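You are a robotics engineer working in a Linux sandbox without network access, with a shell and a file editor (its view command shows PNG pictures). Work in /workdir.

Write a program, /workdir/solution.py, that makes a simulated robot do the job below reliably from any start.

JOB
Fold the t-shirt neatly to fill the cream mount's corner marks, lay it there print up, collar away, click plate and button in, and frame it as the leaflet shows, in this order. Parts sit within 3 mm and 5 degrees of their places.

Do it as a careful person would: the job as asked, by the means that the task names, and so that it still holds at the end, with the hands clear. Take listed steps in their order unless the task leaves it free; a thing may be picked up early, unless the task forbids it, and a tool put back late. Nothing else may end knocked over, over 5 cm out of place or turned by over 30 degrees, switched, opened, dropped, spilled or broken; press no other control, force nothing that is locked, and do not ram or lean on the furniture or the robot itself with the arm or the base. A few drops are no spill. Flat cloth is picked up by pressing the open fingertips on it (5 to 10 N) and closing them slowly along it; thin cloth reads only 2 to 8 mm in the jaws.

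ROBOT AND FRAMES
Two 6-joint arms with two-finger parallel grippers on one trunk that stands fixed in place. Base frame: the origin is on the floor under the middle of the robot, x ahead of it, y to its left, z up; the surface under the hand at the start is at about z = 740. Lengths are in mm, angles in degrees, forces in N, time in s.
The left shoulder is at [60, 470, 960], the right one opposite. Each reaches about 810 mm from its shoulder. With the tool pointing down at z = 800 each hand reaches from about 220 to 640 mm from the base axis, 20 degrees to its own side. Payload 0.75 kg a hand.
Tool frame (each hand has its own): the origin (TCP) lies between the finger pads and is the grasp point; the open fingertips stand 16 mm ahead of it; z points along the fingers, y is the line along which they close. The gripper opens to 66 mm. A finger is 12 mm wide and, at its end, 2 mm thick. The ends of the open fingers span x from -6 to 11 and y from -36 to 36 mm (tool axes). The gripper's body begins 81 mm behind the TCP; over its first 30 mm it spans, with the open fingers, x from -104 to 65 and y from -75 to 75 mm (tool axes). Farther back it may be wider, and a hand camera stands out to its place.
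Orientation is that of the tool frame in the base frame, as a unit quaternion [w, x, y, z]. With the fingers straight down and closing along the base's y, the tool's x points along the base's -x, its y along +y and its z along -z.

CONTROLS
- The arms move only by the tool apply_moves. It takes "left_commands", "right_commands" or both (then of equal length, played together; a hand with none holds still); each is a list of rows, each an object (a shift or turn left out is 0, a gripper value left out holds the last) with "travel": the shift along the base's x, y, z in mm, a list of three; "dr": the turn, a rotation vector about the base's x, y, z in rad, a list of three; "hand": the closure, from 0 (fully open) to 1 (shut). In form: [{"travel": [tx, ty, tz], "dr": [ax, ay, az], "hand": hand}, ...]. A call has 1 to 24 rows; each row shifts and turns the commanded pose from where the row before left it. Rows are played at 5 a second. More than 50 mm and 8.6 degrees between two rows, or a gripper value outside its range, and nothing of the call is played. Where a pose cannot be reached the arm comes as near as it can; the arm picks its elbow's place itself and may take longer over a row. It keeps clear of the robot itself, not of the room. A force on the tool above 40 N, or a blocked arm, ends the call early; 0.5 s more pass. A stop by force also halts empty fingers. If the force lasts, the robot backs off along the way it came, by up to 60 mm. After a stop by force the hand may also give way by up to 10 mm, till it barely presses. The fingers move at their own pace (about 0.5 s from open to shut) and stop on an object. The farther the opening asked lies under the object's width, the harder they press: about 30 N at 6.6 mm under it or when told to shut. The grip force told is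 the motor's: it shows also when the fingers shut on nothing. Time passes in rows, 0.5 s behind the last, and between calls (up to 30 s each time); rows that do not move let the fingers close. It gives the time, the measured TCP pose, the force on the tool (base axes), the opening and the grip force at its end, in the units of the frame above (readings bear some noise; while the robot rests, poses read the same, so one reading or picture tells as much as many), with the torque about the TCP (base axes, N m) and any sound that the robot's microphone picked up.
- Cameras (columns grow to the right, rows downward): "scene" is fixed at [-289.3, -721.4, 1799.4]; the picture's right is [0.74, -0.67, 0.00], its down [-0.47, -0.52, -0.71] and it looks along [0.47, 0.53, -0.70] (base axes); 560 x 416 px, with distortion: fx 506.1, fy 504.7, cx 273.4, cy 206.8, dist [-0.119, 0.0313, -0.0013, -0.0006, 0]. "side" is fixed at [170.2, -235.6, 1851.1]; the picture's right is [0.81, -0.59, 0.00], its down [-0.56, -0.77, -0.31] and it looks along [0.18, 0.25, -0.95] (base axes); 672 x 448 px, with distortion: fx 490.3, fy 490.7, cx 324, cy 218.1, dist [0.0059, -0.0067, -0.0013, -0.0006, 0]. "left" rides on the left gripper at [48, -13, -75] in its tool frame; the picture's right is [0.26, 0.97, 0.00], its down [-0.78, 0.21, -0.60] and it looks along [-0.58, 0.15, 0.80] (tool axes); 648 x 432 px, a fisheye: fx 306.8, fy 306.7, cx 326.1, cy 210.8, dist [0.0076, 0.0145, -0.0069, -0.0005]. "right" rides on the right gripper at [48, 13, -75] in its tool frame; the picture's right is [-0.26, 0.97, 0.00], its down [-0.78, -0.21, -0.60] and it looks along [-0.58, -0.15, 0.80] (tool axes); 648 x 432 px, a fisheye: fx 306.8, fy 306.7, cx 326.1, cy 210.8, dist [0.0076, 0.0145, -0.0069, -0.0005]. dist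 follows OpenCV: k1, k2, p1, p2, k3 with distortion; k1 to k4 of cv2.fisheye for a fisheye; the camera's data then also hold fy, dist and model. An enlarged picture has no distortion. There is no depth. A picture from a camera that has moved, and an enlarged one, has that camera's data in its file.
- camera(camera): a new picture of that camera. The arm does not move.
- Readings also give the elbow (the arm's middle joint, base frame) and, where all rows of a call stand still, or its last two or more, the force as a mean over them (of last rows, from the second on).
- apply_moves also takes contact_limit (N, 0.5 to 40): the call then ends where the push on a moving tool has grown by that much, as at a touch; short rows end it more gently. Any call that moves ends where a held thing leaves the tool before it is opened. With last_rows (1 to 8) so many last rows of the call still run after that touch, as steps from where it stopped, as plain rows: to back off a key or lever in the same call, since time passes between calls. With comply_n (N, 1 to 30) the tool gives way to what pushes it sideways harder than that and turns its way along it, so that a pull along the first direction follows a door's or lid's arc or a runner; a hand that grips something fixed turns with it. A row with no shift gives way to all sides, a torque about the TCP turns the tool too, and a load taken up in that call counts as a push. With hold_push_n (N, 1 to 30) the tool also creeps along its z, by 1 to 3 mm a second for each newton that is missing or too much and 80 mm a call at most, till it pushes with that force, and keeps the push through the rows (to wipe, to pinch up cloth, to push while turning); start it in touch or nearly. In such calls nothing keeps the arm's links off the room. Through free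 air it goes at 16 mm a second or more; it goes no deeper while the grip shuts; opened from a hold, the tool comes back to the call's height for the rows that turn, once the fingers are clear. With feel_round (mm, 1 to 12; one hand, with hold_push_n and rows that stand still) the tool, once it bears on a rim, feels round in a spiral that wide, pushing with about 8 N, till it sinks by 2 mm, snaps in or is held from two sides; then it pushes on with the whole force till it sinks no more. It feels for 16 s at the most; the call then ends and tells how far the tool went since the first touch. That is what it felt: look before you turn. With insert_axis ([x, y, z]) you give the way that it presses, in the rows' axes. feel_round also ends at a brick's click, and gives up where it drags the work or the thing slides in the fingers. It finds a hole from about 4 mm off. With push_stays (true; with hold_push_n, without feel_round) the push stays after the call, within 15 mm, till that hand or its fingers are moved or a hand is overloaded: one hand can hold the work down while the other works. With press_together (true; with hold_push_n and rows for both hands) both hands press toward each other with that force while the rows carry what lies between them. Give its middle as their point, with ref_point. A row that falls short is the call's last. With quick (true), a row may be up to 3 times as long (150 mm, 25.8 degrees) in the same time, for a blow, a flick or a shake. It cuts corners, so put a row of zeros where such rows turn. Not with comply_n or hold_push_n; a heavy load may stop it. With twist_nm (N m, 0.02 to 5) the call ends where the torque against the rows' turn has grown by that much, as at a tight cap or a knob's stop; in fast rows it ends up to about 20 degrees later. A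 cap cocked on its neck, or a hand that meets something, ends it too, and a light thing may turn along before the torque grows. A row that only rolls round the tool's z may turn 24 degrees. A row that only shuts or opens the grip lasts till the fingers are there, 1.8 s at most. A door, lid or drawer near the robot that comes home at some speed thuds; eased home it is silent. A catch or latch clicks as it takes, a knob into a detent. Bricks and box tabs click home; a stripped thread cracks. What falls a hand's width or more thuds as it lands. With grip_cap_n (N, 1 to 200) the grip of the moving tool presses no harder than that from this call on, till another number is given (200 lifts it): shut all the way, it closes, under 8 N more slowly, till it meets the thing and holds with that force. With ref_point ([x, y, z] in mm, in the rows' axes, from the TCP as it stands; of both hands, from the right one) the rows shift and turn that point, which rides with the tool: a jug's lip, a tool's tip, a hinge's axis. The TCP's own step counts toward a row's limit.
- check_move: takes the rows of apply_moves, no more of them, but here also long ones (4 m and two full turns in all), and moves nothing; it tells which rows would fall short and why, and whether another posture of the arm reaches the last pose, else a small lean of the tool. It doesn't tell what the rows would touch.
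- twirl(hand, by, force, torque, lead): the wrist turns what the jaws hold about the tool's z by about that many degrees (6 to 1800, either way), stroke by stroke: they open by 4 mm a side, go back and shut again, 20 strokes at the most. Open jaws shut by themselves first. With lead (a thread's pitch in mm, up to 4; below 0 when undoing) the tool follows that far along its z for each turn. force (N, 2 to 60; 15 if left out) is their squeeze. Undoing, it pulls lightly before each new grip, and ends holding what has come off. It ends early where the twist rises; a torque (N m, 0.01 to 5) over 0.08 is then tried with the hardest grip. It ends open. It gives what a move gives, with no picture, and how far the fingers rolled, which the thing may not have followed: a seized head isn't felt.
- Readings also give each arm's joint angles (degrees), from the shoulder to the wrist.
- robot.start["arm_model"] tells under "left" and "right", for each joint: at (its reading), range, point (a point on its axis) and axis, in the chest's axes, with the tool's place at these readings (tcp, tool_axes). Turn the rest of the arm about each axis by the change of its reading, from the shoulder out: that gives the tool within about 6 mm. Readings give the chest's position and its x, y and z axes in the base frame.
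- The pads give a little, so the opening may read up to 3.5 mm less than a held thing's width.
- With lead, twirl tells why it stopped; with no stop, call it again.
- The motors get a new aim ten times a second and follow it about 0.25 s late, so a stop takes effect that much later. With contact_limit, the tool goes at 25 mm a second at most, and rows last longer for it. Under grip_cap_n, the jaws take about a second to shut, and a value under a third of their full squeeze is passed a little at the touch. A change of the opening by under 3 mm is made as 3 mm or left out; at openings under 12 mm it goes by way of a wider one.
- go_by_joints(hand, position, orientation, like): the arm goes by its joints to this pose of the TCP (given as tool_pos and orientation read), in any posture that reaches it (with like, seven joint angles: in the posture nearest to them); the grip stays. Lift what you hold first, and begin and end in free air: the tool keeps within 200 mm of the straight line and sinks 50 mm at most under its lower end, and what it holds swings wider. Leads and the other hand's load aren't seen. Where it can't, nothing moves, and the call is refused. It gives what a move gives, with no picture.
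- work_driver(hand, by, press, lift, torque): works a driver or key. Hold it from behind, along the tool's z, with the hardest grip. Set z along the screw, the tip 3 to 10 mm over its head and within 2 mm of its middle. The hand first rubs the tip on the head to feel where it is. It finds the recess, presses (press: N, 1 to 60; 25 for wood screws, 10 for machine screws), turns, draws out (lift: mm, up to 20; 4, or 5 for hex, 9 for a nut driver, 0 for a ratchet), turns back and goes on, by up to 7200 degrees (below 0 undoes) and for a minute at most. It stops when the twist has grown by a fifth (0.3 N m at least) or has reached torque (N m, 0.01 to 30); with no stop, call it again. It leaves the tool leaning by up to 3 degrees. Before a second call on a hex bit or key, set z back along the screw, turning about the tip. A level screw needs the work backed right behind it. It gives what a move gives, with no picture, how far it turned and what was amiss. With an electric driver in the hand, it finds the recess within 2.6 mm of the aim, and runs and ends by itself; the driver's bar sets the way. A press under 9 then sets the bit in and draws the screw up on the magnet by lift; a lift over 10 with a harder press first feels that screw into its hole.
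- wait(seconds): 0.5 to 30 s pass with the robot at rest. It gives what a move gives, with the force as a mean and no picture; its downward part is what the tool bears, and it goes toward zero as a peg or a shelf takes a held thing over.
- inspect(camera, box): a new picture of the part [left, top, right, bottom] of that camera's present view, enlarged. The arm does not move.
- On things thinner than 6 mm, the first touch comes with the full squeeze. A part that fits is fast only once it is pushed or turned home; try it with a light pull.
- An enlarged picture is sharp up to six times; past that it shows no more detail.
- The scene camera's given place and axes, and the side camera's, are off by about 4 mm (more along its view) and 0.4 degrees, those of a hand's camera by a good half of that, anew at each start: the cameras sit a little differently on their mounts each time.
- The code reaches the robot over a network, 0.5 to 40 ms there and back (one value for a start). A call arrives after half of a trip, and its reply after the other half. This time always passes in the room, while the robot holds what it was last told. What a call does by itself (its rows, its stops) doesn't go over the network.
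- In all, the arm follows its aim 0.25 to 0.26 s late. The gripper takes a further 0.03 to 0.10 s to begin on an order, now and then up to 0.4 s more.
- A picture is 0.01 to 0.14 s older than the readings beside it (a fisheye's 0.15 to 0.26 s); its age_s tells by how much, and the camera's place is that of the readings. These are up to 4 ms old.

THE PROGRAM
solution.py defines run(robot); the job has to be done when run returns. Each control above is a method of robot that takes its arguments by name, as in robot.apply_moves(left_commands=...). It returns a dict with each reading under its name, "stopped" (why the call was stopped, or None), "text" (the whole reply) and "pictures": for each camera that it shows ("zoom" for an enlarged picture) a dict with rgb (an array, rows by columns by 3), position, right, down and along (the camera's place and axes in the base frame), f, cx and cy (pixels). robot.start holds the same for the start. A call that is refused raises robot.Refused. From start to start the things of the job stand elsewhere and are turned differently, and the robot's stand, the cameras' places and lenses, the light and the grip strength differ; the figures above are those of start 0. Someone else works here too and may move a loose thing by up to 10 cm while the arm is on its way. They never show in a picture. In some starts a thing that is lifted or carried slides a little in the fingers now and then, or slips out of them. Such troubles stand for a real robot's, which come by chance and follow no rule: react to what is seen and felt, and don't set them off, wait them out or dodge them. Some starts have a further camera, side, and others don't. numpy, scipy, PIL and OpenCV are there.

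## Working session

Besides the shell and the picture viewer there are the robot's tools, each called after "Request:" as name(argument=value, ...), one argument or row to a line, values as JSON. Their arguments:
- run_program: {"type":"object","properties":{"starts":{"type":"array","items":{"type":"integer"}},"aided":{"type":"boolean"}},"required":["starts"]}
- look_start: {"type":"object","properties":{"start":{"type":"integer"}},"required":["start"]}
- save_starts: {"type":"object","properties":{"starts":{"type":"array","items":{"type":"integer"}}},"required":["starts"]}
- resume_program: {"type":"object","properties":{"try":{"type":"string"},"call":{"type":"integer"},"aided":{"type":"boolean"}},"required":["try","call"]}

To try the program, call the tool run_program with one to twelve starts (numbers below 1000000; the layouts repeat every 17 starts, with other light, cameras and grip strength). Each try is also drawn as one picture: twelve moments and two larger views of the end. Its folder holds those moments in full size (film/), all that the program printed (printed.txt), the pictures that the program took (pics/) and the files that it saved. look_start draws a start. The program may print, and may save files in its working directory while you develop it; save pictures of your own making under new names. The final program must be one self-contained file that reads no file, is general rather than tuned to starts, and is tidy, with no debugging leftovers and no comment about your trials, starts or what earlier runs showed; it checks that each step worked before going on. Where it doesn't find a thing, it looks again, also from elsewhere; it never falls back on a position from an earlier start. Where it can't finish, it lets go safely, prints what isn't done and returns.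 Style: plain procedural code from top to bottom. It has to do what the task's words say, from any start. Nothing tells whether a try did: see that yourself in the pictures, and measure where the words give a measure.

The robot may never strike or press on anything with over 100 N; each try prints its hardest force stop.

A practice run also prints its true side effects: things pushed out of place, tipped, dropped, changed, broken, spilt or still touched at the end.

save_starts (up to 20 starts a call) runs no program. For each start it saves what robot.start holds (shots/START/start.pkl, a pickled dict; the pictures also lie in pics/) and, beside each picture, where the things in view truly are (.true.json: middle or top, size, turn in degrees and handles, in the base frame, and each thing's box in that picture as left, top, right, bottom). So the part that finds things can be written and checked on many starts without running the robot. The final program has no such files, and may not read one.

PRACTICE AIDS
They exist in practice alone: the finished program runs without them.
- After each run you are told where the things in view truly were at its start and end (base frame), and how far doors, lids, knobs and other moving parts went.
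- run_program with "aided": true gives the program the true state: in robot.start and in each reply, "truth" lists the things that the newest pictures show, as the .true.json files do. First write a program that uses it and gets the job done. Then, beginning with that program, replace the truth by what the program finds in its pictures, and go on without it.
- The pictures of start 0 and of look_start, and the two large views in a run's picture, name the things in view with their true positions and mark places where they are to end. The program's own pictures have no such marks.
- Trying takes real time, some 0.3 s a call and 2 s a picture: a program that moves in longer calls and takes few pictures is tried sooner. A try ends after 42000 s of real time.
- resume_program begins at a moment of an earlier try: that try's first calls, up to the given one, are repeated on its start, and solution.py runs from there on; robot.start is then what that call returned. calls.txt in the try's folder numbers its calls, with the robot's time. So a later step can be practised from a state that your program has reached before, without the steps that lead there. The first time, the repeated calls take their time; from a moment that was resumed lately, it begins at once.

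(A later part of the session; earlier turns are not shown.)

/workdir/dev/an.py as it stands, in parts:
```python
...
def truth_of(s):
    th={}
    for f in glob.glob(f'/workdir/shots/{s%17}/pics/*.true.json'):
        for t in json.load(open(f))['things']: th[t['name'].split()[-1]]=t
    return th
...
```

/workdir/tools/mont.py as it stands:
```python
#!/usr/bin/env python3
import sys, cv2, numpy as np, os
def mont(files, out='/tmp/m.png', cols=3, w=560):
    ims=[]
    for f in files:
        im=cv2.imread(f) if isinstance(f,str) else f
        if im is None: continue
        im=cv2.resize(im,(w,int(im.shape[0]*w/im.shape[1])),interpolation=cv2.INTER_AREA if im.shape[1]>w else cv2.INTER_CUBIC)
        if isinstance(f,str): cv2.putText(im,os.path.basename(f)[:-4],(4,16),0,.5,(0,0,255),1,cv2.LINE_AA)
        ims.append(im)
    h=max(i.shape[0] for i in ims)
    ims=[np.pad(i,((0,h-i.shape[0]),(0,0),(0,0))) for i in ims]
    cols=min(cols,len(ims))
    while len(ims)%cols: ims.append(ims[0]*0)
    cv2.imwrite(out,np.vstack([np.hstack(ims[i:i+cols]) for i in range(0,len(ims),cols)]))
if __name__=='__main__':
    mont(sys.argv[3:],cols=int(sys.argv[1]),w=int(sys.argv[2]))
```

View /workdir/start0/pics/000_side.png

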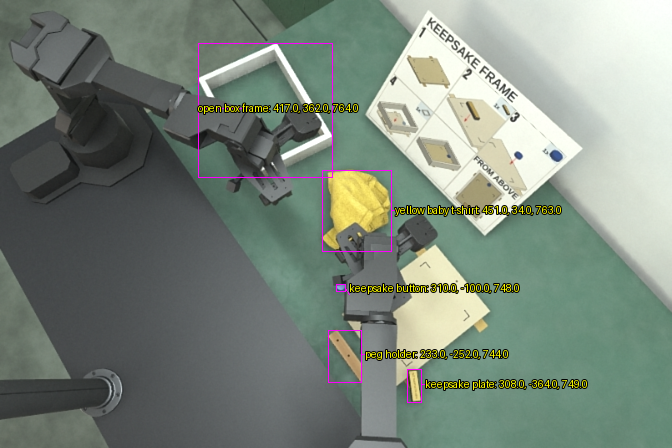

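```bash
cd /workdir; cat dev/an.py; cat tools/v tools/o tools/l; cat /tmp/pnp.py; cat /tmp/jfit.py; ls runs | tr '\n' ' '; nproc; cat shots/0/pics/*side.true.json | python3 -c "import json,sys; d=json.load(sys.stdin); [print(t) for t in d['things']]"
```

```text
import sys, pickle, glob, os, json, numpy as np, cv2
sys.path[:0]=['/workdir/dev','/workdir/tools']
np.set_printoptions(precision=1, suppress=True, linewidth=200)
from mont import mont
for f in ['/workdir/dev/base.py']+sorted(glob.glob('/workdir/dev/p_*.py')): exec(compile(open(f).read(),f,'exec'))
for h in HANDS: S.shoulder[h]=vec(60,470 if h=='left' else -470,960)
def shot(run,n):
    d=pickle.load(open(f'/workdir/runs/{run}/shots/{n}.pkl','rb'))
    c=d['cam']; c['rgb']=np.ascontiguousarray(cv2.imdecode(c['rgb'],1)[:,:,::-1]); c['_now']=d['now']; c['_name']=d['name']; c['_zoom']=d['zoom']; c['_truth']=d['truth']
    return c
def ortho_(c,x0,x1,y0,y1,z,res=1.0):
    X,Y=np.meshgrid(np.arange(x1,x0,-res),np.arange(y1,y0,-res),indexing='ij')
    uv=project(c,np.stack([X,Y,X*0+z],-1)).astype(np.float32)
    return cv2.remap(c['rgb'],uv[...,0],uv[...,1],cv2.INTER_LINEAR)
def bgr(a): return np.ascontiguousarray(a[:,:,::-1])
def truth_of(s):
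    th={}
    for f in glob.glob(f'/workdir/shots/{s%17}/pics/*.true.json'):
        for t in json.load(open(f))['things']: th[t['name'].split()[-1]]=t
    return th
def say(*a): print(*a)
def grid(im,x1,y1,res,step=50,col=(255,0,0)):
    im=im.copy()
    for x in range(int(x1//step)*step,int(x1-im.shape[0]*res),-step):
        r=int((x1-x)/res); cv2.line(im,(0,r),(8,r),col,1); cv2.putText(im,str(x),(9,r+4),0,.35,col,1)
    for y in range(int(y1//step)*step,int(y1-im.shape[1]*res),-step):
        c=int((y1-y)/res); cv2.line(im,(c,im.shape[0]-8),(c,im.shape[0]),col,1); cv2.putText(im,str(y),(c-10,im.shape[0]-11),0,.35,col,1)
    return im
def named(run,pat):
    return [int(os.path.basename(f).split('_')[1]) for f in sorted(glob.glob(f'/workdir/runs/{run}/v_*{pat}*.png'))]
def runs_of(n): return [os.path.basename(d) for d in sorted(glob.glob('/workdir/runs/%03d_*'%n),key=lambda d:int(d.split('start')[1]))]
#!/usr/bin/env python3
# tools/v RUN PATTERN[,PATTERN] [cols] [width] [starts]: montage of a batch's v_ pictures
import sys,glob,cv2
sys.path.insert(0,'/workdir/tools')
from mont import mont
a=sys.argv[1:]+[None]*4
ims=[]
for run in a[0].split(','):
  for d in sorted(glob.glob('/workdir/runs/%03d_*'%int(run)),key=lambda d:int(d.split('start')[1])):
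    s=d.split('start')[1]
    if a[4] and s not in a[4].split(','): continue
    fs=sorted({f for p in a[1].split(',') for f in glob.glob(d+'/v_*%s*.png'%p)})
    for f in fs:
        im=cv2.imread(f); w=int(a[3] or 400); im=cv2.resize(im,(w,int(im.shape[0]*w/im.shape[1])),interpolation=cv2.INTER_AREA)
        cv2.putText(im,s+' '+f.split('/v_')[1][:-4],(3,14),0,.45,(0,0,255),1,cv2.LINE_AA); ims.append(im)
mont(ims,cols=int(a[2] or 4),w=int(a[3] or 400))
#!/usr/bin/env python3
# tools/o RUN PATTERNS x0,x1,y0,y1 cols res [starts]: top-down montage
exec(open('/workdir/dev/an.py').read())
a=sys.argv[1:]+[None]*4; x0,x1,y0,y1=map(float,a[2].split(',')); res=float(a[4]); ims=[]
for n in a[0].split(','):
  for run in runs_of(int(n)):
    s=run.split('start')[1]
    if a[5] and s not in a[5].split(','): continue
    for f in sorted({f for p in a[1].split(',') for f in glob.glob(f'/workdir/runs/{run}/v_*{p}*.png')}):
        k=os.path.basename(f).split('_'); c=shot(run,int(k[1]))
        im=cv2.resize(bgr(ortho_(c,x0,x1,y0,y1,745,res/2)),None,fx=.5,fy=.5,interpolation=cv2.INTER_AREA)
        im=grid(im,x1,y1,res,100 if res>1 else 50); cv2.putText(im,s+' '+k[1]+k[2],(40,14),0,.45,(0,0,255),1,cv2.LINE_AA); ims.append(im)
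mont(ims,cols=int(a[3]),w=ims[0].shape[1])
#!/bin/bash
# tools/l RUN [start]: condensed log
for n in $(echo $1 | tr , ' '); do for d in /workdir/runs/$(printf %03d $n)_start${2:-*}; do echo "== $(basename $d)"; sed -E "s/apply_moves//; s/_commands//g; s/'//g; s/\{camera: (\w+), box[^}]*\}/\1/; s/array//g; s/ +/ /g; s/\(the readings are from after the stop\)//; s/; the commanded pose is now the measured one//g; s/ STOP .*/ STOP/" $d/log.txt | grep -v "${3:-^shirt}" | cut -c1-${W:-230}; tail -n 8 $d/printed.txt; done; done
exec(open('/workdir/dev/an.py').read())
from scipy.optimize import least_squares
MH=np.array([137.3,97.0])
HOLES=np.array([[-119.4,20],[-119.4,-20],[119.4,0],[-177.4,55],[-177.4,15],[-177.4,-65]])
def sample(img,uv):
    uv=uv.astype(np.float32); sh=uv.shape[:-1]
    return cv2.remap(img,uv[...,0].reshape(sh[0],-1),uv[...,1].reshape(sh[0],-1),cv2.INTER_LINEAR,borderValue=np.nan).reshape(sh)
def moved(c,x):
    R=turn(x[3:6]); d=dict(c); d['position']=c['position']+x[:3]
    for k in('right','down','along'): d[k]=R@c[k]
    return d
def seg(a,b,n): 
    t=np.linspace(0.06,.94,n)[:,None]; return np.array(a)*(1-t)+np.array(b)*t, np.tile(unit(np.array(b)-a),(n,1))
def model(MH):
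    P,D,K=[],[],[]
    cs=[(1,1),(-1,1),(-1,-1),(1,-1)]
    for i in range(4):
        p,d=seg(MH*cs[i],MH*cs[(i+1)%4],24); P+=[p];D+=[d];K+=[0]*24
        m=np.array([90.3,76.2])*cs[i]
        for e in ([-15*cs[i][0],0],[0,-15*cs[i][1]]):
            p,d=seg(m+np.array(e)*.2,m+e,4); P+=[p];D+=[d];K+=[1]*4
    return np.vstack(P),np.vstack(D),np.array(K)
def fit(c,M,x,MH=MH,dbg=None):
    g=cv2.GaussianBlur(c['rgb'][...,0].astype(np.float32),(0,0),.7)
    dark=cv2.dilate(cv2.morphologyEx((c['rgb'].max(2)<62).astype(np.uint8),cv2.MORPH_OPEN,np.ones((11,11))),np.ones((7,7)))
    g[dark>0]=np.nan
    P,D,K=model(MH); P=np.c_[P,0*K]+M; D=np.c_[D,0*K]; O=np.cross(D,UP); H=np.c_[HOLES,np.zeros(6)]+M
    for it,reach in enumerate([40,25,12,6,4,3]):
        cc=moved(c,x); uv=project(cc,P); t=project(cc,P+D)-uv; n=np.c_[t[:,1],-t[:,0]]; n/=np.linalg.norm(n,axis=1)[:,None]
        n*=np.sign(((project(cc,P+O)-uv)*n).sum(1))[:,None]
        s=np.arange(-reach-3,reach+3.1,.5); pr=sample(g,uv[:,None]+s[None,:,None]*n[:,None])
        sc=np.where(K[:,None]==0,pr[:,4:-8]-pr[:,8:-4],np.minimum(pr[:,:-12],pr[:,12:])-pr[:,6:-6]); sc=np.nan_to_num(sc)
        k=np.clip(sc.argmax(1),1,sc.shape[1]-2); i=np.arange(len(k)); a,b,d=sc[i,k-1],sc[i,k],sc[i,k+1]
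        off=s[6:-6][k]+.25*np.clip((a-d)/(a-2*b+d-1e-6),-2,2); ok=(b>20)&((K==0)|(it>1))
        obs=uv+off[:,None]*n
        hp=[]
        if it>1:
          for h in H:
            u=project(cc,h); r=np.linalg.norm(project(cc,h+[0,2.3,0])-u); w=int(r+reach+2); x0,y0=int(u[0])-w,int(u[1])-w
            if x0<0 or y0<0 or x0+2*w>=g.shape[1] or y0+2*w>=g.shape[0]: continue
            p=g[y0:y0+2*w+1,x0:x0+2*w+1]
            if np.isnan(p).any(): continue
            md=np.median(p); 
            if p.min()>.75*md: continue
            wt=np.clip((md-p)/(md-p.min())-.3,0,.4); yy,xx=np.mgrid[:2*w+1,:2*w+1]
            hp.append((h,np.array([x0+(wt*xx).sum()/wt.sum(),y0+(wt*yy).sum()/wt.sum()])))
        def res(x):
            cc=moved(c,x); r=((project(cc,P[ok])-obs[ok])*n[ok]).sum(1)
            rh=[2*(project(cc,h)-u) for h,u in hp]
            return np.concatenate([r]+rh+[x[:3]/(10 if it<2 else 50),x[3:]/(.05 if it<2 else .3)])
        o=least_squares(res,x,loss='cauchy',f_scale=reach/6,x_scale=[1,1,1,.005,.005,.005]); x=o.x
    if dbg is not None:
        im=bgr(c['rgb'])
        for u in project(moved(c,x),np.vstack([P,H])): cv2.circle(im,tuple(np.round(u).astype(int)),1,(0,0,255),-1)
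        dbg.append(im)
    r=res(x)[:ok.sum()]
    return x,np.median(abs(r)),(abs(r)<1).sum(),len(hp),(P[ok],obs[ok],K[ok],hp)
if __name__=='__main__':
  out=[]
  for s in [1,18,52,86,103,120,137,154,171,188]:
    run=f'008_start{s}'; dbg=[]
    M=vec(510.4,-252.6,749)
    for n in (2,11):
        c=shot(run,n); x,e,k,nh,(P,obs,K,hp)=fit(c,M,np.zeros(6)); cc=moved(c,x); Q=on_plane(cc,obs,749)-M
        if s in(1,18,52): print(s,n,'fixed',(on_plane(c,project(cc,M),749)-M),e.round(2),k,nh,[np.median(Q[(K==0)&(abs(P[:,a]-M[a]-sg*MH[a])<.1),a]).round(1) for a in(0,1) for sg in(1,-1)])
    for n in list(range(21,58,2))+[60,62,64]:
        c=shot(run,n); h=c['_name']; S.now=c['_now']; p,R=pose(h)
        x,e,k,nh,_=fit(c,M,np.zeros(6),dbg=dbg); Rd=turn(x[3:]); pt=c['position']+x[:3]+Rd@(p-c['position'])
        out.append((s,n,h,p,R,x,pt-p,e,k,nh,S.now[h+'_joint angles'],S.now[h+'_contact_force']))
        if s in(1,18): print(s,n,h[0],'dTCP',pt-p,'rot base',np.degrees(x[3:]),'tool',np.degrees(R.T@x[3:]),'e %.2f'%e,k,nh,np.array(S.now[h+'_joint angles'])[[0,1,3,4,5,6]].round())
    if s==1: mont(dbg[:20],cols=5,w=360)
  pickle.dump(out,open('/tmp/pnp.pkl','wb'))
exec(open('/workdir/dev/an.py').read())
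from scipy.optimize import least_squares
out=pickle.load(open('/tmp/pnp.pkl','rb'))
def axes(h,p,R):
    q=np.radians(joints(h,p,R)); s=S.shoulder[h]; A=turn(UP*q[0]); y=A[:,1]
    up=q[1]+np.radians(11.3); e=s+UPPER_ARM*(A@vec(np.sin(up),0,np.cos(up))); w=p-WRIST*R[:,2]
    F=A@turn([0,q[1]+q[2],0]); y5=F@turn(UP*q[3])[:,1]
    return [(s,UP),(s,y),(e,y),(w,F[:,2]),(w,y5),(w,R[:,2])]
def J(h,p,R):
    return np.array([np.r_[np.cross(a,p-o),a] for o,a in axes(h,p,R)]).T
for s in [1,18,52,86,103,120,137,154,171,188]:
    rows=[o for o in out if o[0]==s and o[2]=='right' and np.linalg.norm(o[6])<25 and o[8]>44]
    A=[];b=[]
    for (_,n,h,p,R,x,dp,e,k,nh,q,F) in rows:
        Jm=J(h,p,R)*np.pi/180
        C=np.zeros((6,6)); C[:3,:3]=R; C[3:,3:]=R*np.pi/180
        W=np.r_[1,1,1,[57.3*3]*3][:,None]
        A.append(W*np.c_[Jm,C]); b.append(W[:,0]*np.r_[dp,x[3:]])
    A=np.vstack(A); b=np.concatenate(b); P=np.diag(np.r_[[.3]*6,[.3]*3,[3]*3])
    o=least_squares(lambda z:np.r_[A@z-b,P@z],np.zeros(12),loss='soft_l1'); r=(A@o.x-b).reshape(-1,6)
    print(s,len(rows),'dq',o.x[:6].round(2).tolist(),'cam',o.x[6:],'rms',np.sqrt((r**2).mean(0))/[1,1,1,3,3,3])
    if s==18: print(np.c_[[o[1] for o in rows],r/[1,1,1,3,3,3]])
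    for (_,n,h,p,R,x,dp,e,k,nh,q,F) in [o for o in out if o[0]==s and o[1]==62]: print('    left',dp,np.degrees(R.T@x[3:]))
002_start11 003_start11 005_start11 006_start11 006_start28 007_start28 008_start1 008_start103 008_start120 008_start137 008_start154 008_start171 008_start18 008_start188 008_start35 008_start52 008_start69 008_start86 009_start1 009_start103 009_start120 009_start137 009_start154 009_start171 009_start18 009_start35 009_start52 009_start69 009_start86 010_start1 010_start103 010_start120 010_start137 010_start154 010_start171 010_start18 010_start188 010_start35 010_start52 010_start69 010_start86 011_start1 011_start103 011_start120 011_start137 011_start154 011_start171 011_start18 011_start188 011_start35 011_start52 011_start69 011_start86 012_start188 013_start188 014_start188 015_start188 016_start188 017_start188 018_start188 019_start18 020_start188 021_start188 022_start188 023_start188 024_start1 024_start18 024_start3 024_start9 2
{'name': 'yellow baby t-shirt', 'centre': [451.0, 34.0, 763.0], 'corners': [[342.0, 16.0, 748.0], [488.0, -45.0, 742.0], [536.0, 66.0, 748.0], [453.0, 142.0, 743.0]], 'top_z': 810.0, 'own_corners': [[493.0, -27.0, 775.0], [345.0, 9.0, 742.0], [461.0, 131.0, 741.0], [516.0, -15.0, 767.0]], 'lies_open': 0.25, 'neck': [504.0, -27.0, 742.0], 'box': [322, 170, 391, 251]}
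{'name': 'open box frame', 'centre': [417.0, 362.0, 764.0], 'size': [221.0, 301.0, 48.0], 'yaw': -8.0, 'tilt': 0, 'foot_top_z': [740.0, 788.0], 'box': [198, 43, 332, 177]}
{'name': 'keepsake plate', 'centre': [308.0, -364.0, 749.0], 'size': [64.0, 20.0, 17.0], 'yaw': -121.0, 'tilt': 3, 'foot_top_z': [739.0, 759.0], 'box': [407, 369, 421, 402]}
{'name': 'keepsake button', 'centre': [310.0, -100.0, 748.0], 'size': [24.0, 24.0, 17.0], 'yaw': 101.0, 'tilt': 0, 'foot_top_z': [740.0, 757.0], 'box': [336, 284, 345, 291]}
{'name': 'peg holder', 'centre': [233.0, -252.0, 744.0], 'size': [160.0, 24.0, 9.0], 'yaw': -90.0, 'tilt': 0, 'foot_top_z': [740.0, 749.0], 'box': [328, 330, 361, 382]}
```

```bash
cd /workdir; ls runs/011_start188/v_* runs/011_start18/v_* runs/020_start188/v_* | xargs -n1 basename | tr '\n' ' '; python3 - <<'E'
import sys,glob,cv2
sys.path.insert(0,'/workdir/tools')
from mont import mont
fs=sorted(glob.glob('runs/011_start188/v_*'))[:4]+sorted(glob.glob('runs/011_start18/v_*'))[-2:]+sorted(glob.glob('runs/020_start188/v_*'))[-3:]
ims=[]
for f in fs:
    im=cv2.imread(f); im=cv2.resize(im,(500,int(im.shape[0]*500/im.shape[1])),interpolation=cv2.INTER_AREA); cv2.putText(im,f[5:],(3,14),0,.45,(0,0,255),1); ims.append(im)
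mont(ims,cols=3,w=500)
E
```

```text
v_013_flat_side.png v_025_sleeves_side.png v_037_hems_side.png v_043_held_side.png v_046_packet_side.png v_047_packet_scene.png v_013_flat_side.png v_021_side_side.png v_029_side_side.png v_035_held_side.png v_038_packet_side.png v_039_packet_scene.png v_031_strip_side.png v_036_lift_scene.png v_038_held_side.png v_041_packet_side.png v_042_packet_scene.png 
```

View /tmp/m.png

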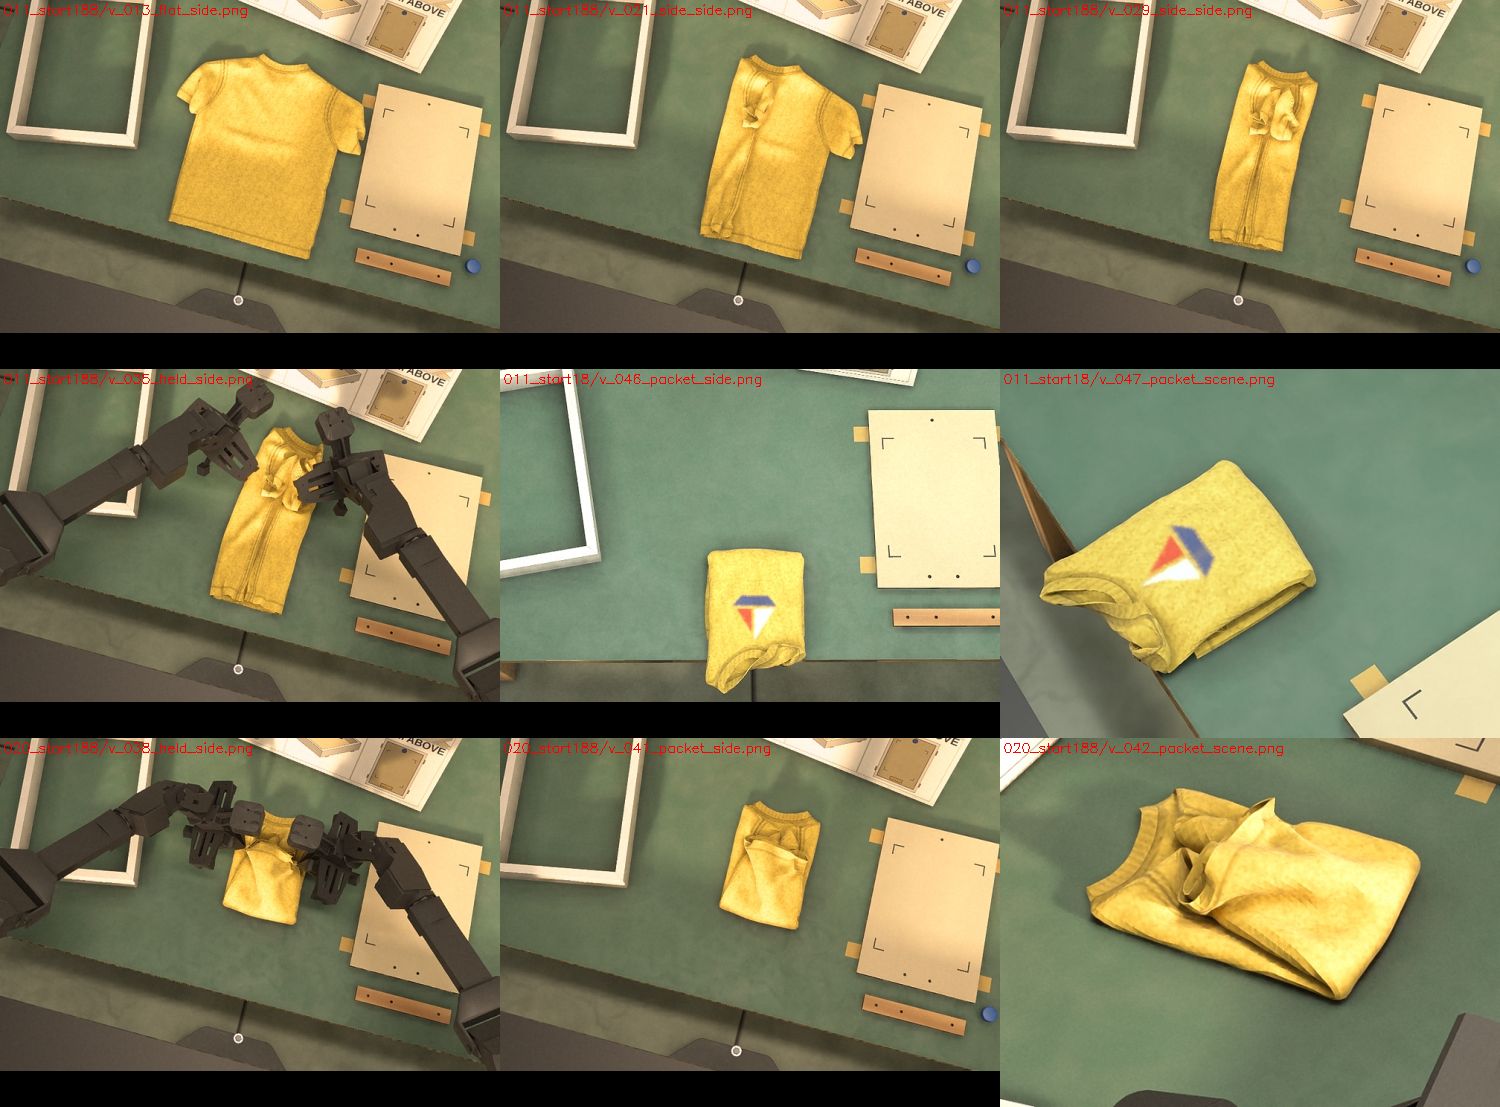

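```bash
cd /workdir; ls runs/009_start1/ runs/010_start1 runs/008_start1 | tr '\n' ' '; echo; W=200 tools/l 11 188 | head -32; python3 - <<'E'
exec(open('/workdir/dev/an.py').read())
for s in range(17):
    t=truth_of(s); sh=t['t-shirt']; c=np.array(sh['own_corners']); M=np.array(t['holder']['centre'][:2])+[177.4,0]
    print(s,'M',M.round(),'edge',round(M[0]-233),'B',c[1],'A-B',c[0]-c[1],'fr',t['frame']['centre'][:2],t['frame']['yaw'],'pl',t['plate']['centre'][:2],'bt',t['button']['centre'][:2])
E
```

```text
runs/008_start1: calls.txt film film.png log.txt pics printed.txt shots solution.py state v_002_mount_side.png v_003_mount_side.png v_004_mount_side.png v_005_mount_side.png v_006_mount_side.png v_007_holder_side.png v_008_plate_side.png v_009_button_side.png v_010_frame_side.png v_011_mount_scene.png v_012_mount_scene.png v_013_mount_scene.png v_014_mount_scene.png v_015_mount_scene.png v_016_holder_scene.png v_017_plate_scene.png v_018_button_scene.png v_019_frame_scene.png  runs/009_start1/: calls.txt film film.png log.txt pics printed.txt shots solution.py state v_004_hang_scene.png v_005_hang_side.png v_007_laid_side.png  runs/010_start1: calls.txt film film.png log.txt pics printed.txt shots solution.py state v_009_up_scene.png v_010_up_side.png v_012_down_side.png v_015_flat_side.png 
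== 011_start188
#1 {left: 8, right: 8} real 4.6/5 t=2.2 | l [249.5, 478.5, 1043.7] F[5.7, 1.0, 4.1] gap 66.0 | r [251.4, -478.7, 1042.3] F[5.9, 0.0, 3.9] gap 66.0
#2 {right: 24} real 13.0/18 t=8.0 | r [569.6, -149.0, 825.9] F[6.2, 4.3, -4.4] gap 18.9
#3 {right: 24} real 14.8/32 t=13.5 | r [413.1, -447.9, 873.3] F[-2.0, 0.4, -4.8] gap 44.5
#4 {right: 1} real 1.8/34 t=14.2 | r [413.9, -448.1, 910.8] F[-1.6, 1.1, -5.7] gap 44.5
#5 {left: 15} real 19.0/53 t=17.8 | l [425.5, 28.6, 757.8] F[-0.1, 1.5, 6.0] gap 36.1
#6 {left: 7, hold_push_n: 7} real 204.9/258 t=24.7 | l [425.4, 24.4, 757.9] F[-5.1, 5.1, 9.6] gap 3.4
pinch left [425. 27. 740.] [425.7 24. 741.9] 3.4
#7 {left: 4} real 38.8/297 t=26.0 | l [372.9, 89.2, 774.2] F[7.7, -8.1, -4.5] gap 2.9
#8 {right: 18} real 150.3/447 t=30.8 | r [533.1, 11.3, 795.8] F[0.5, -1.8, -5.7] gap 1.9
#9 {left: 24, right: 24} real 178.4/626 t=36.1 | l [492.8, 151.8, 914.7] F[12.8, -10.0, -0.1] gap 2.9 | r [493.5, -98.0, 924.9] F[15.4, 13.2, -0.4] gap 1.9
#10 {left: 11, right: 11} real 90.8/717 t=38.8 | l [315.0, 150.5, 762.0] F[2.3, -4.0, 1.9] gap 2.9 | r [314.0, -99.1, 767.6] F[4.1, 5.2, -1.8] gap 1.9
#11 {left: 6, right: 6} real 86.0/803 t=41.6 | l [309.2, 156.8, 844.1] F[-0.7, 1.6, -5.9] gap 23.9 | r [311.1, -104.1, 852.8] F[-0.8, -1.3, -5.9] gap 23.9
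#12 {left: 9, right: 9} real 6.8/809 t=44.0 | l [247.3, 480.2, 1022.9] F[-1.2, -1.5, -4.9] gap 23.9 | r [248.8, -480.1, 1036.7] F[-0.7, 0.5, -5.8] gap 23.9
#13 inspect side real 1.4/811
#14 {left: 14} real 37.9/849 t=47.3 | l [566.6, 177.3, 758.7] F[-13.0, 7.4, 19.0] gap 36.7
#15 {left: 7, hold_push_n: 7} real 118.3/967 t=50.6 | l [564.0, 174.0, 758.7] F[-4.5, 2.1, 10.1] gap 3.3
pinch left [564. 174.6 740. ] [564. 174.1 742.7] 3.3
#16 {right: 18} real 135.9/1103 t=54.8 | r [353.5, 149.2, 766.4] F[-5.7, -13.3, 14.5] gap 35.2
#17 {right: 7, hold_push_n: 7} real 87.6/1191 t=57.5 | r [354.4, 148.3, 758.8] F[-6.8, -17.2, 10.5] gap 1.9
pinch right [353.6 154. 740. ] [358.1 155.7 745.1] 1.9
#18 {left: 14, right: 14} real 132.3/1323 t=60.8 | l [557.0, 37.0, 764.4] F[6.1, -5.2, 4.4] gap 3.3 | r [341.6, 50.4, 759.8] F[0.0, 4.0, 5.6] gap 1.9
#19 {left: 6, right: 6} real 84.1/1407 t=63.2 | l [541.4, 50.1, 831.9] F[-1.1, 0.9, -5.0] gap 16.3 | r [329.8, 26.0, 827.5] F[0.1, 0.3, -6.2] gap 15.9
#20 {left: 12, right: 12} real 14.9/1422 t=66.1 | l [251.7, 483.0, 1029.8] F[5.4, 0.2, 2.9] gap 16.3 | r [245.5, -478.0, 1023.8] F[-0.8, 0.4, -5.7] gap 15.9
#21 inspect side real 1.5/1423
#22 {right: 15} real 28.9/1452 t=69.7 | r [557.7, -122.6, 759.4] F[-10.0, -7.5, 18.2] gap 36.1
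#23 {right: 7, hold_push_n: 7} real 63.6/1516 t=72.4 | r [554.7, -117.6, 760.1] F[9.5, 6.7, 9.5] gap 3.3
pinch right [ 557.8 -121.3 740. ] [ 556. -116.7 744.2] 3.3
#24 {left: 17} real 111.6/1627 t=76.4 | l [349.9, -88.9, 761.2] F[-6.5, 12.4, 19.9] gap 34.4
#25 {left: 7, hold_push_n: 7} real 103.5/1731 t=78.9 | l [350.1, -84.3, 758.5] F[-2.2, 4.9, 9.5] gap 2.3
pinch left [348.4 -91.9 740. ] [351.6 -87.3 742.9] 2.3
#26 {left: 14, right: 14} real 140.7/1872 t=82.2 | l [342.7, 9.4, 759.9] F[1.8, -4.9, 4.7] gap 2.3 | r [554.8, 10.4, 765.2] F[3.1, 1.6, 5.5] gap 3.2
0 M [ 410. -252.] edge 177 B [345.   9. 742.] A-B [148. -36.  33.] fr [417.0, 362.0] -8.0 pl [308.0, -364.0] bt [310.0, -100.0]
1 M [ 510. -253.] edge 277 B [417.  22. 742.] A-B [152.   2.  33.] fr [546.0, 376.0] -80.0 pl [593.0, -114.0] bt [363.0, -365.0]
2 M [ 510. -353.] edge 277 B [430.   4. 742.] A-B [147. -37.  33.] fr [466.0, 253.0] -93.0 pl [317.0, -222.0] bt [371.0, -127.0]
3 M [ 460. -203.] edge 227 B [367.  72. 742.] A-B [152.   2.  33.] fr [541.0, 405.0] -4.0 pl [396.0, -79.0] bt [275.0, -337.0]
4 M [ 510. -453.] edge 277 B [ 417. -178.  742.] A-B [152.   2.  33.] fr [529.0, 120.0] 92.0 pl [473.0, -260.0] bt [317.0, -188.0]
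5 M [ 460. -303.] edge 227 B [ 391. -110.  752.] A-B [144.  42.  22.] fr [450.0, 294.0] 5.0 pl [409.0, -146.0] bt [318.0, -327.0]
6 M [ 460. -303.] edge 227 B [392. -89. 742.] A-B [150.  21.  33.] fr [407.0, 307.0] 6.0 pl [336.0, -92.0] bt [340.0, -168.0]
7 M [ 460. -302.] edge 227 B [403. -55. 742.] A-B [148. -30.  33.] fr [484.0, 311.0] -67.0 pl [329.0, -140.0] bt [292.0, -430.0]
8 M [ 460. -503.] edge 227 B [ 386. -289.  745.] A-B [149.  36.  29.] fr [428.0, 134.0] 101.0 pl [401.0, -323.0] bt [318.0, -117.0]
9 M [ 510. -253.] edge 277 B [474. -34. 742.] A-B [148.  31.  33.] fr [482.0, 337.0] 70.0 pl [387.0, -53.0] bt [286.0, -380.0]
10 M [ 510. -252.] edge 277 B [417.  23. 742.] A-B [152.   1.  33.] fr [546.0, 341.0] -75.0 pl [371.0, -115.0] bt [515.0, -98.0]
11 M [ 510. -253.] edge 277 B [417.  22. 742.] A-B [152.   2.  33.] fr [545.0, 365.0] 120.0 pl [546.0, -117.0] bt [343.0, -137.0]
12 M [ 460. -202.] edge 227 B [367.  73. 742.] A-B [152.   1.  33.] fr [491.0, 406.0] 97.0 pl [543.0, -59.0] bt [302.0, -327.0]
13 M [ 460. -303.] edge 227 B [367. -28. 742.] A-B [152.   2.  33.] fr [461.0, 260.0] -87.0 pl [362.0, -185.0] bt [306.0, -74.0]
14 M [ 560. -403.] edge 327 B [ 458. -164.  742.] A-B [151.  -2.  33.] fr [553.0, 200.0] -2.0 pl [393.0, -148.0] bt [359.0, -270.0]
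15 M [ 460. -303.] edge 227 B [409. -84. 742.] A-B [151.  12.  33.] fr [515.0, 319.0] -91.0 pl [286.0, -33.0] bt [300.0, -129.0]
16 M [ 510. -252.] edge 277 B [417.  23. 742.] A-B [152.   1.  33.] fr [556.0, 330.0] 105.0 pl [515.0, -100.0] bt [336.0, -375.0]
```

```bash
cd /workdir; grep -v '^\s*$' runs/009_start1/solution.py | tail -22; tools/v 9 hang_scene,laid 6 300
```

```text
        if ey[0]>0: ey=-ey
        P=c+ex*103.5 if v!=10 else c+ey*143.5
        n=ex if v!=10 else ey
        yaw=(np.degrees(np.arctan2(n[1],n[0]))-90+90)%180-90
        P[2]=788-(36 if v!=9 else 22)
        go('left',way(P+[0,0,100],attitude(yaw),45),way(P,speed=100),way(rows=1)); picture('left')
        go('left',way(opening=0)); picture('left'); robot.wait(seconds=.5)
        go('left',way(P+[0,0,90],speed=60)); robot.wait(seconds=1); say(S.truth['frame']); picture('left'); snap('fr','scene',c,250)
        go('left',way(P+[-100,-100,160],speed=150),way(P+[-100,-100,160],attitude(yaw-30))); robot.wait(seconds=3); say(S.truth['frame']); picture('left'); snap('fr','scene',c+[-100,-100,100],250)
        return
    B=np.array(t['own_corners'][1])+[8,8,0]
    pinch('right',B,attitude(0))
    if v<5:
        yaw=[0,180,0,0,45][v]; R=attitude(yaw,(0,0)); x=430
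        go('right',way([x,60,1000]),way([x,120,1185],R),way(rows=3)); shirt(); snap('hang','scene',[x,100,950],300); snap('hang','side',[x,100,950],300)
        if v==2: go('right',way([x,190,1150]),way([x,100,1000]),way([x,-200,775]))
        elif v==3: go('right',way([x,190,1150]),way([x,100,1000]),way([x,-60,880]))
        else: go('right',way([x,150,1130]),way([x,-200,775]))
    elif v==5: go('right',way([400,-50,800]),way([400,-230,790]))
    elif v==6: go('right',way([350,-20,900]),way([300,-230,850]))
    elif v==7: go('right',way([450,0,900]),way([520,-260,800]))
    shirt(); snap('laid','side',[450,0,750],300)
```

View /tmp/m.png

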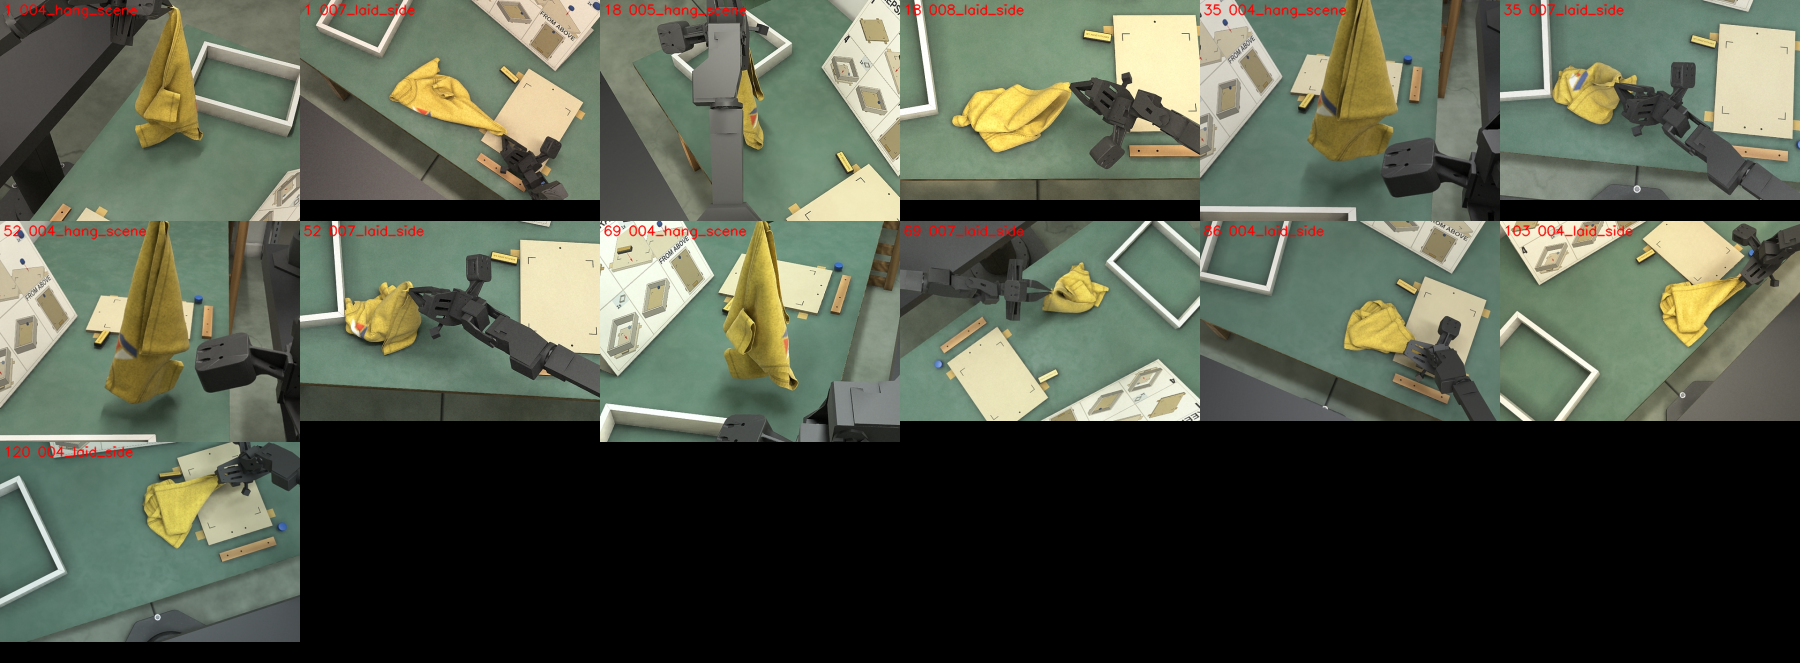

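```bash
cd /workdir; python3 /tmp/jfit.py; grep -v '^\s*$' runs/008_start1/solution.py | tail -32; python3 - <<'E'
import pickle,glob,numpy as np
np.set_printoptions(precision=2,suppress=True,linewidth=200)
for d in sorted(glob.glob('shots/*'),key=lambda s:int(s.split('/')[1]))[:35:2]:
    s=pickle.load(open(d+'/start.pkl','rb')); p=s['pictures']
    print(d.split('/')[1],[ (k,np.round(p[k]['position']).astype(int).tolist(),round(p[k]['f'])) for k in ('scene','side') if k in p], s['chest position'], np.array(s['chest axes'])[0,1])
E
```

```text
1 17 dq [-0.18, -0.88, 1.4, -0.68, -1.62, 2.5] cam [ 2.   2.2 -3.5  0.3  0.2  0. ] rms [2.2 1.  1.1 0.3 0.4 0.2]
    left [-0.8 -7.6  2.2] [-1.5 -0.4  1.7]
18 19 dq [-0.2, -0.82, 1.38, -0.67, -1.42, 2.46] cam [ 5.1  2.2 -8.6  0.2 -0.2  0. ] rms [2.2 1.4 1.1 0.4 0.5 0.2]
[[21.  -1.7 -0.4 -2.8  0.2 -0.6  0.1]
 [23.  -0.5 -0.1 -1.4 -0.  -0.2 -0. ]
 [25.  -0.7 -0.3  0.4  0.1 -0.2  0. ]
 [27.   0.7 -1.4  1.1  0.1 -0.  -0.1]
 [29.   0.4 -0.7 -1.9 -0.  -0.  -0.1]
 [31.   1.7 -1.   0.3  0.1 -0.  -0.1]
 [33.  -2.1  3.2 -0.4 -0.9 -0.5 -0.2]
 [35.   1.2  0.9  1.1 -0.3  0.4  0.2]
 [37.  -0.6 -1.2  0.6  0.3 -0.3  0.1]
 [39.  -3.1 -0.9 -0.   0.3 -0.5  0.2]
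 [41.   1.7  0.6 -0.6 -0.5  0.6 -0.4]
 [43.   0.3  3.4 -0.5 -1.2  0.9 -0.2]
 [45.  -1.1  0.2 -0.  -0.1 -0.1 -0.4]
 [47.   3.9  1.  -0.3 -0.4  0.5 -0. ]
 [49.  -0.3  2.   0.2  0.7  0.1 -0.1]
 [51.   4.5  2.1  1.2 -0.2  0.3 -0.3]
 [53.   5.  -0.4  0.5  0.   1.3  0.6]
 [55.   1.6 -0.   1.1 -0.2  0.5 -0.1]
 [57.  -0.8 -0.3 -0.8  0.1 -0.2 -0.1]]
    left [-0.8 -7.9  6.3] [-1.9 -0.6  1.7]
52 16 dq [-0.23, -1.0, 1.61, -0.61, -1.62, 2.49] cam [ 0.   1.3 -5.8  0.3 -0.1  0. ] rms [2.7 1.  1.1 0.4 0.6 0.3]
    left [-0.6 -5.2  2.9] [-1.6 -0.5  1.9]
86 18 dq [-0.27, -0.74, 1.37, -0.59, -1.55, 2.45] cam [ 0.6  2.1 -4.9  0.5  0.   0. ] rms [2.1 1.1 1.1 0.4 0.6 0.3]
    left [-2.4 -4.7  2.7] [-1.6 -0.5  1.5]
103 18 dq [-0.31, -0.93, 1.54, -0.59, -1.6, 2.27] cam [ 2.4  0.8 -6.8  0.1 -0.1  0. ] rms [2.4 1.5 1.  0.5 0.5 0.3]
    left [-3.8 -4.7  4.7] [-1.4 -0.6  1.6]
120 18 dq [-0.2, -0.8, 1.42, -0.7, -1.56, 2.67] cam [ 2.9  1.9 -6.2  0.4  0.   0. ] rms [2.3 1.2 1.  0.4 0.4 0.2]
    left [-0.7 -4.5  4.8] [-1.6 -0.2  1.7]
137 18 dq [-0.25, -0.87, 1.45, -0.61, -1.66, 2.49] cam [-2.1  1.3 -0.5  0.2 -0.1  0. ] rms [2.5 0.9 1.3 0.3 0.6 0.3]
    left [-5.  -1.7  6.8] [-1.1 -0.5  1.6]
154 19 dq [-0.3, -0.85, 1.3, -0.49, -1.38, 2.65] cam [-0.2 -0.2 -4.8 -0.1  0.   0. ] rms [2.3 0.9 1.  0.3 0.6 0.3]
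    left [-3.4 -4.7  4.4] [-1.3 -0.4  1.4]
171 19 dq [-0.27, -0.86, 1.35, -0.57, -1.53, 2.18] cam [-0.4 -0.8 -2.9  0.2 -0.2  0. ] rms [2.6 1.2 1.1 0.4 0.6 0.3]
    left [-4.1 -3.3  2.4] [-1.4 -0.2  1.6]
188 17 dq [-0.17, -0.99, 1.61, -0.66, -1.69, 2.45] cam [ 0.1  4.5 -4.6  0.2 -0.1  0. ] rms [2.1 1.3 1.2 0.4 0.5 0.2]
    left [-2.5 -3.4  6.8] [-1.6 -0.6  1.7]
def snap(name, cam='side', centre=(480, 0, 760), half=300):
    c = S.cams[cam]
    P = np.array(centre, float) + half * np.array([[1, 1, 0], [1, -1, 0], [-1, 1, 0], [-1, -1, 0]]) * .75
    uv = project(c, P); h, w = S.sizes[cam]
    box = [int(max(0, uv[:, 0].min())), int(max(0, uv[:, 1].min())), int(min(w, uv[:, 0].max())), int(min(h, uv[:, 1].max()))]
    p = robot.inspect(camera=cam, box=box)['pictures']['zoom']
    cv2.imwrite('v_%03d_%s_%s.png' % (robot.n, name, cam), p['rgb'][:, :, ::-1])
    return p
def keep_cams():
    S.cams = {k: {a: b for a, b in v.items() if a != 'rgb'} for k, v in robot.start['pictures'].items()}
    S.sizes = {k: v['rgb'].shape[:2] for k, v in robot.start['pictures'].items()}
def shirt():
    t = S.truth['t-shirt']; say('shirt', {k: t.get(k) for k in ('centre', 'own_corners', 'neck', 'lies_open', 'top_z')}); return t
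def start_no():
    return int(os.getcwd().split('start')[-1].split('_')[0])
def run(r):
    dev_begin(r); keep_cams()
    go_both((way([200,600,1100],attitude(0)),way([200,-700,1100],attitude(0))))
    H=S.truth['holder']['centre']; M=vec(H[0]+162,H[1],749)
    for cam in ('side','scene'):
        snap('mount',cam,M,190)
        for dx in (-100,100):
            for dy in (-60,60): snap('mount',cam,M+[dx,dy,0],80)
        snap('holder',cam,H,110)
        for n in ('plate','button'): snap(n,cam,S.truth[n]['centre'],55)
        snap('frame',cam,S.truth['frame']['centre'],240)
    rng=np.random.default_rng(1)
    for (dx,dy,z,yaw,lean) in [(-30,0,950,0,(0,0)),(-30,0,880,0,(0,0)),(-30,0,830,0,(0,0)),(-110,0,800,0,(0,0)),(-110,0,900,0,(0,0)),(-110,0,800,0,(0,0)),(-30,0,880,45,(0,0)),(0,-30,880,90,(0,0)),(0,30,880,-90,(0,0)),(0,0,880,0,(0,0)),(30,0,880,0,(25,0)),(60,0,850,0,(40,0)),(0,0,880,0,(0,25)),(0,0,880,0,(0,-25)),(-60,0,880,0,(-20,0)),(60,0,820,0,(0,0)),(30,0,880,170,(0,0)),(0,0,880,90,(0,0)),(-30,0,880,0,(0,0))]:
        go('right',way([M[0]+dx,M[1]+dy,z],attitude(yaw,lean),speed=240),way(rows=1)); picture('right')
    go('right',way([200,-700,1100],attitude(0)))
    for (x,y,z,yaw,lean) in [(400,-50,950,-60,(20,-30)),(400,-80,880,-90,(10,-40)),(350,-80,900,-45,(20,-40))]:
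        go('left',way([x,y,z],attitude(yaw,lean),speed=240),way(rows=1)); picture('left')
0 [('scene', [-289, -721, 1799], 506), ('side', [170, -236, 1851], 490)] [-0.1, 0.1, 960.1] 0.0004
2 [('scene', [595, -684, 1616], 371), ('side', [142, -84, 1870], 541)] [-0.1, -0.2, 960.0] 0.0
4 [('scene', [365, -735, 1673], 335), ('side', [35, -286, 2248], 617)] [0.1, 0.2, 960.0] 0.0
6 [('scene', [768, 741, 1460], 474), ('side', [43, -49, 1851], 617)] [0.1, 0.1, 960.1] 0.0
8 [('scene', [802, -588, 1683], 363), ('side', [32, -40, 2172], 617)] [0.1, 0.1, 959.9] 0.0
10 [('scene', [271, 823, 1477], 383), ('side', [117, -76, 1805], 500)] [-0.1, -0.1, 960.0] 0.0004
12 [('scene', [-177, -394, 1420], 430), ('side', [202, 69, 1831], 607)] [0.1, 0.1, 960.0] 0.0004
14 [('scene', [-42, 421, 1816], 482), ('side', [82, -312, 2252], 617)] [0.1, 0.1, 959.8] 0.0
16 [('scene', [-185, -1208, 1838], 506), ('side', [717, 101, 1840], 617)] [-0.2, -0.1, 960.0] 0.0004
18 [('scene', [163, -415, 1664], 366), ('side', [102, 77, 2157], 617)] [0.0, -0.1, 960.2] 0.0004
22 [('scene', [628, 773, 1477], 417), ('side', [153, 159, 1846], 513)] [-0.1, -0.0, 959.9] 0.0
34 [('scene', [58, 858, 1437], 402), ('side', [-127, -113, 2164], 617)] [-0.0, -0.0, 960.1] 0.0
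42 [('scene', [503, -892, 1534], 370), ('side', [189, -138, 1857], 617)] [-0.1, -0.0, 960.0] 0.0
101 [('scene', [125, -792, 1840], 486), ('side', [405, 58, 1864], 525)] [0.1, 0.1, 960.1] 0.0
1000 [('scene', [369, -867, 1450], 428), ('side', [221, 127, 1833], 510)] [-0.0, 0.1, 960.0] 0.0004
5000 [('scene', [249, -752, 1572], 462), ('side', [-31, -1, 2186], 617)] [-0.1, 0.0, 960.0] 0.0
99999 [('scene', [114, -767, 1380], 462), ('side', [155, 90, 1854], 613)] [0.0, 0.0, 959.9] 0.0
654321 [('scene', [339, 610, 1485], 367), ('side', [32, -129, 2177], 617)] [-0.1, -0.1, 960.1] 0.0
```

```bash
cd /workdir; tail -n 5 runs/011_start18/calls.txt | cut -c1-200; ls runs/011_start18/state | sort -n | tail -3; W=200 tools/l 11 18 | tail -22; tools/o 11 packet_side 230,680,-400,130 1 0.6 18
```

```text
43 153.0 s inspect
44 155.8 s apply_moves
45 158.4 s apply_moves
46 158.4 s inspect
47 158.4 s inspect
44.pkl
45.pkl
46.pkl
#29 {left: 6} real 242.2/2240 t=106.0 | l [316.2, 61.2, 843.8] F[0.0, 1.9, -5.5] gap 16.4
#30 {left: 8} real 9.5/2249 t=108.2 | l [295.6, 397.9, 913.4] F[6.6, -1.8, -0.3] gap 16.4
#31 {right: 16} real 35.3/2284 t=111.9 | r [330.3, 35.0, 760.7] F[-1.9, -5.7, 20.9] gap 35.4
#32 {right: 7, hold_push_n: 7} real 302.9/2587 t=123.6 | r [331.0, 33.1, 761.0] F[4.7, 7.8, 10.1] gap 6.9
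pinch right [329.2 36.7 740. ] [331. 33. 745.] 6.9
#33 {right: 8} real 37.4/2625 t=125.7 | r [314.2, 1.6, 761.7] F[6.1, 10.7, 4.9] gap 3.1
#34 {right: 6} real 23.4/2648 t=127.7 | r [311.6, 3.0, 837.0] F[-0.4, -0.9, -4.6] gap 16.1
#35 {right: 9} real 3.8/2652 t=130.0 | r [299.9, -398.4, 912.2] F[7.3, 2.9, -0.8] gap 16.1
#36 {left: 4, right: 4} real 2.3/2654 t=131.3 | l [245.1, 476.9, 1027.6] F[-0.6, -1.5, -4.9] gap 16.4 | r [242.2, -479.6, 1025.4] F[-0.8, 1.3, -4.3] gap 16.1
#37 inspect side real 0.9/2655
#38 {left: 16} real 12.9/2668 t=135.1 | l [619.7, 89.2, 759.2] F[-11.5, 8.3, 15.2] gap 34.5
#39 {left: 7, hold_push_n: 7} real 76.8/2745 t=142.6 | l [616.7, 85.1, 759.0] F[7.6, -5.9, 9.7] gap 2.0
pinch left [622.2 87.6 740. ] [622.9 80.9 744.9] 2.0
#40 {right: 17} real 37.1/2782 t=146.6 | r [615.3, -45.2, 759.4] F[-11.2, -9.8, 16.6] gap 34.3
#41 {right: 7, hold_push_n: 7} real 26.4/2809 t=148.9 | r [611.1, -38.6, 759.6] F[-9.6, -6.1, 12.5] gap 2.1
pinch right [618.5 -40.4 740. ] [619. -32.4 747.1] 2.1
#42 {left: 18, right: 18} real 43.6/2852 t=153.0 | l [314.2, 109.6, 765.6] F[2.7, -2.9, 4.0] gap 2.0 | r [309.4, -47.2, 766.0] F[-0.6, -0.4, 7.9] gap 1.7
#43 inspect side real 0.7/2853
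#44 {left: 6, right: 6} real 30.9/2884 t=155.8 | l [296.1, 132.7, 844.6] F[-0.5, 1.4, -6.5] gap 21.8 | r [294.3, -68.2, 836.3] F[-0.9, -1.2, -6.2] gap 21.7
#45 {left: 10, right: 10} real 7.5/2891 t=158.4 | l [247.7, 485.1, 1020.8] F[-1.3, -0.9, -4.8] gap 21.8 | r [242.8, -485.9, 1013.7] F[-1.1, 1.1, -6.2] gap 21.7
#46 inspect side real 0.6/2892
#47 inspect scene real 0.4/2892
```

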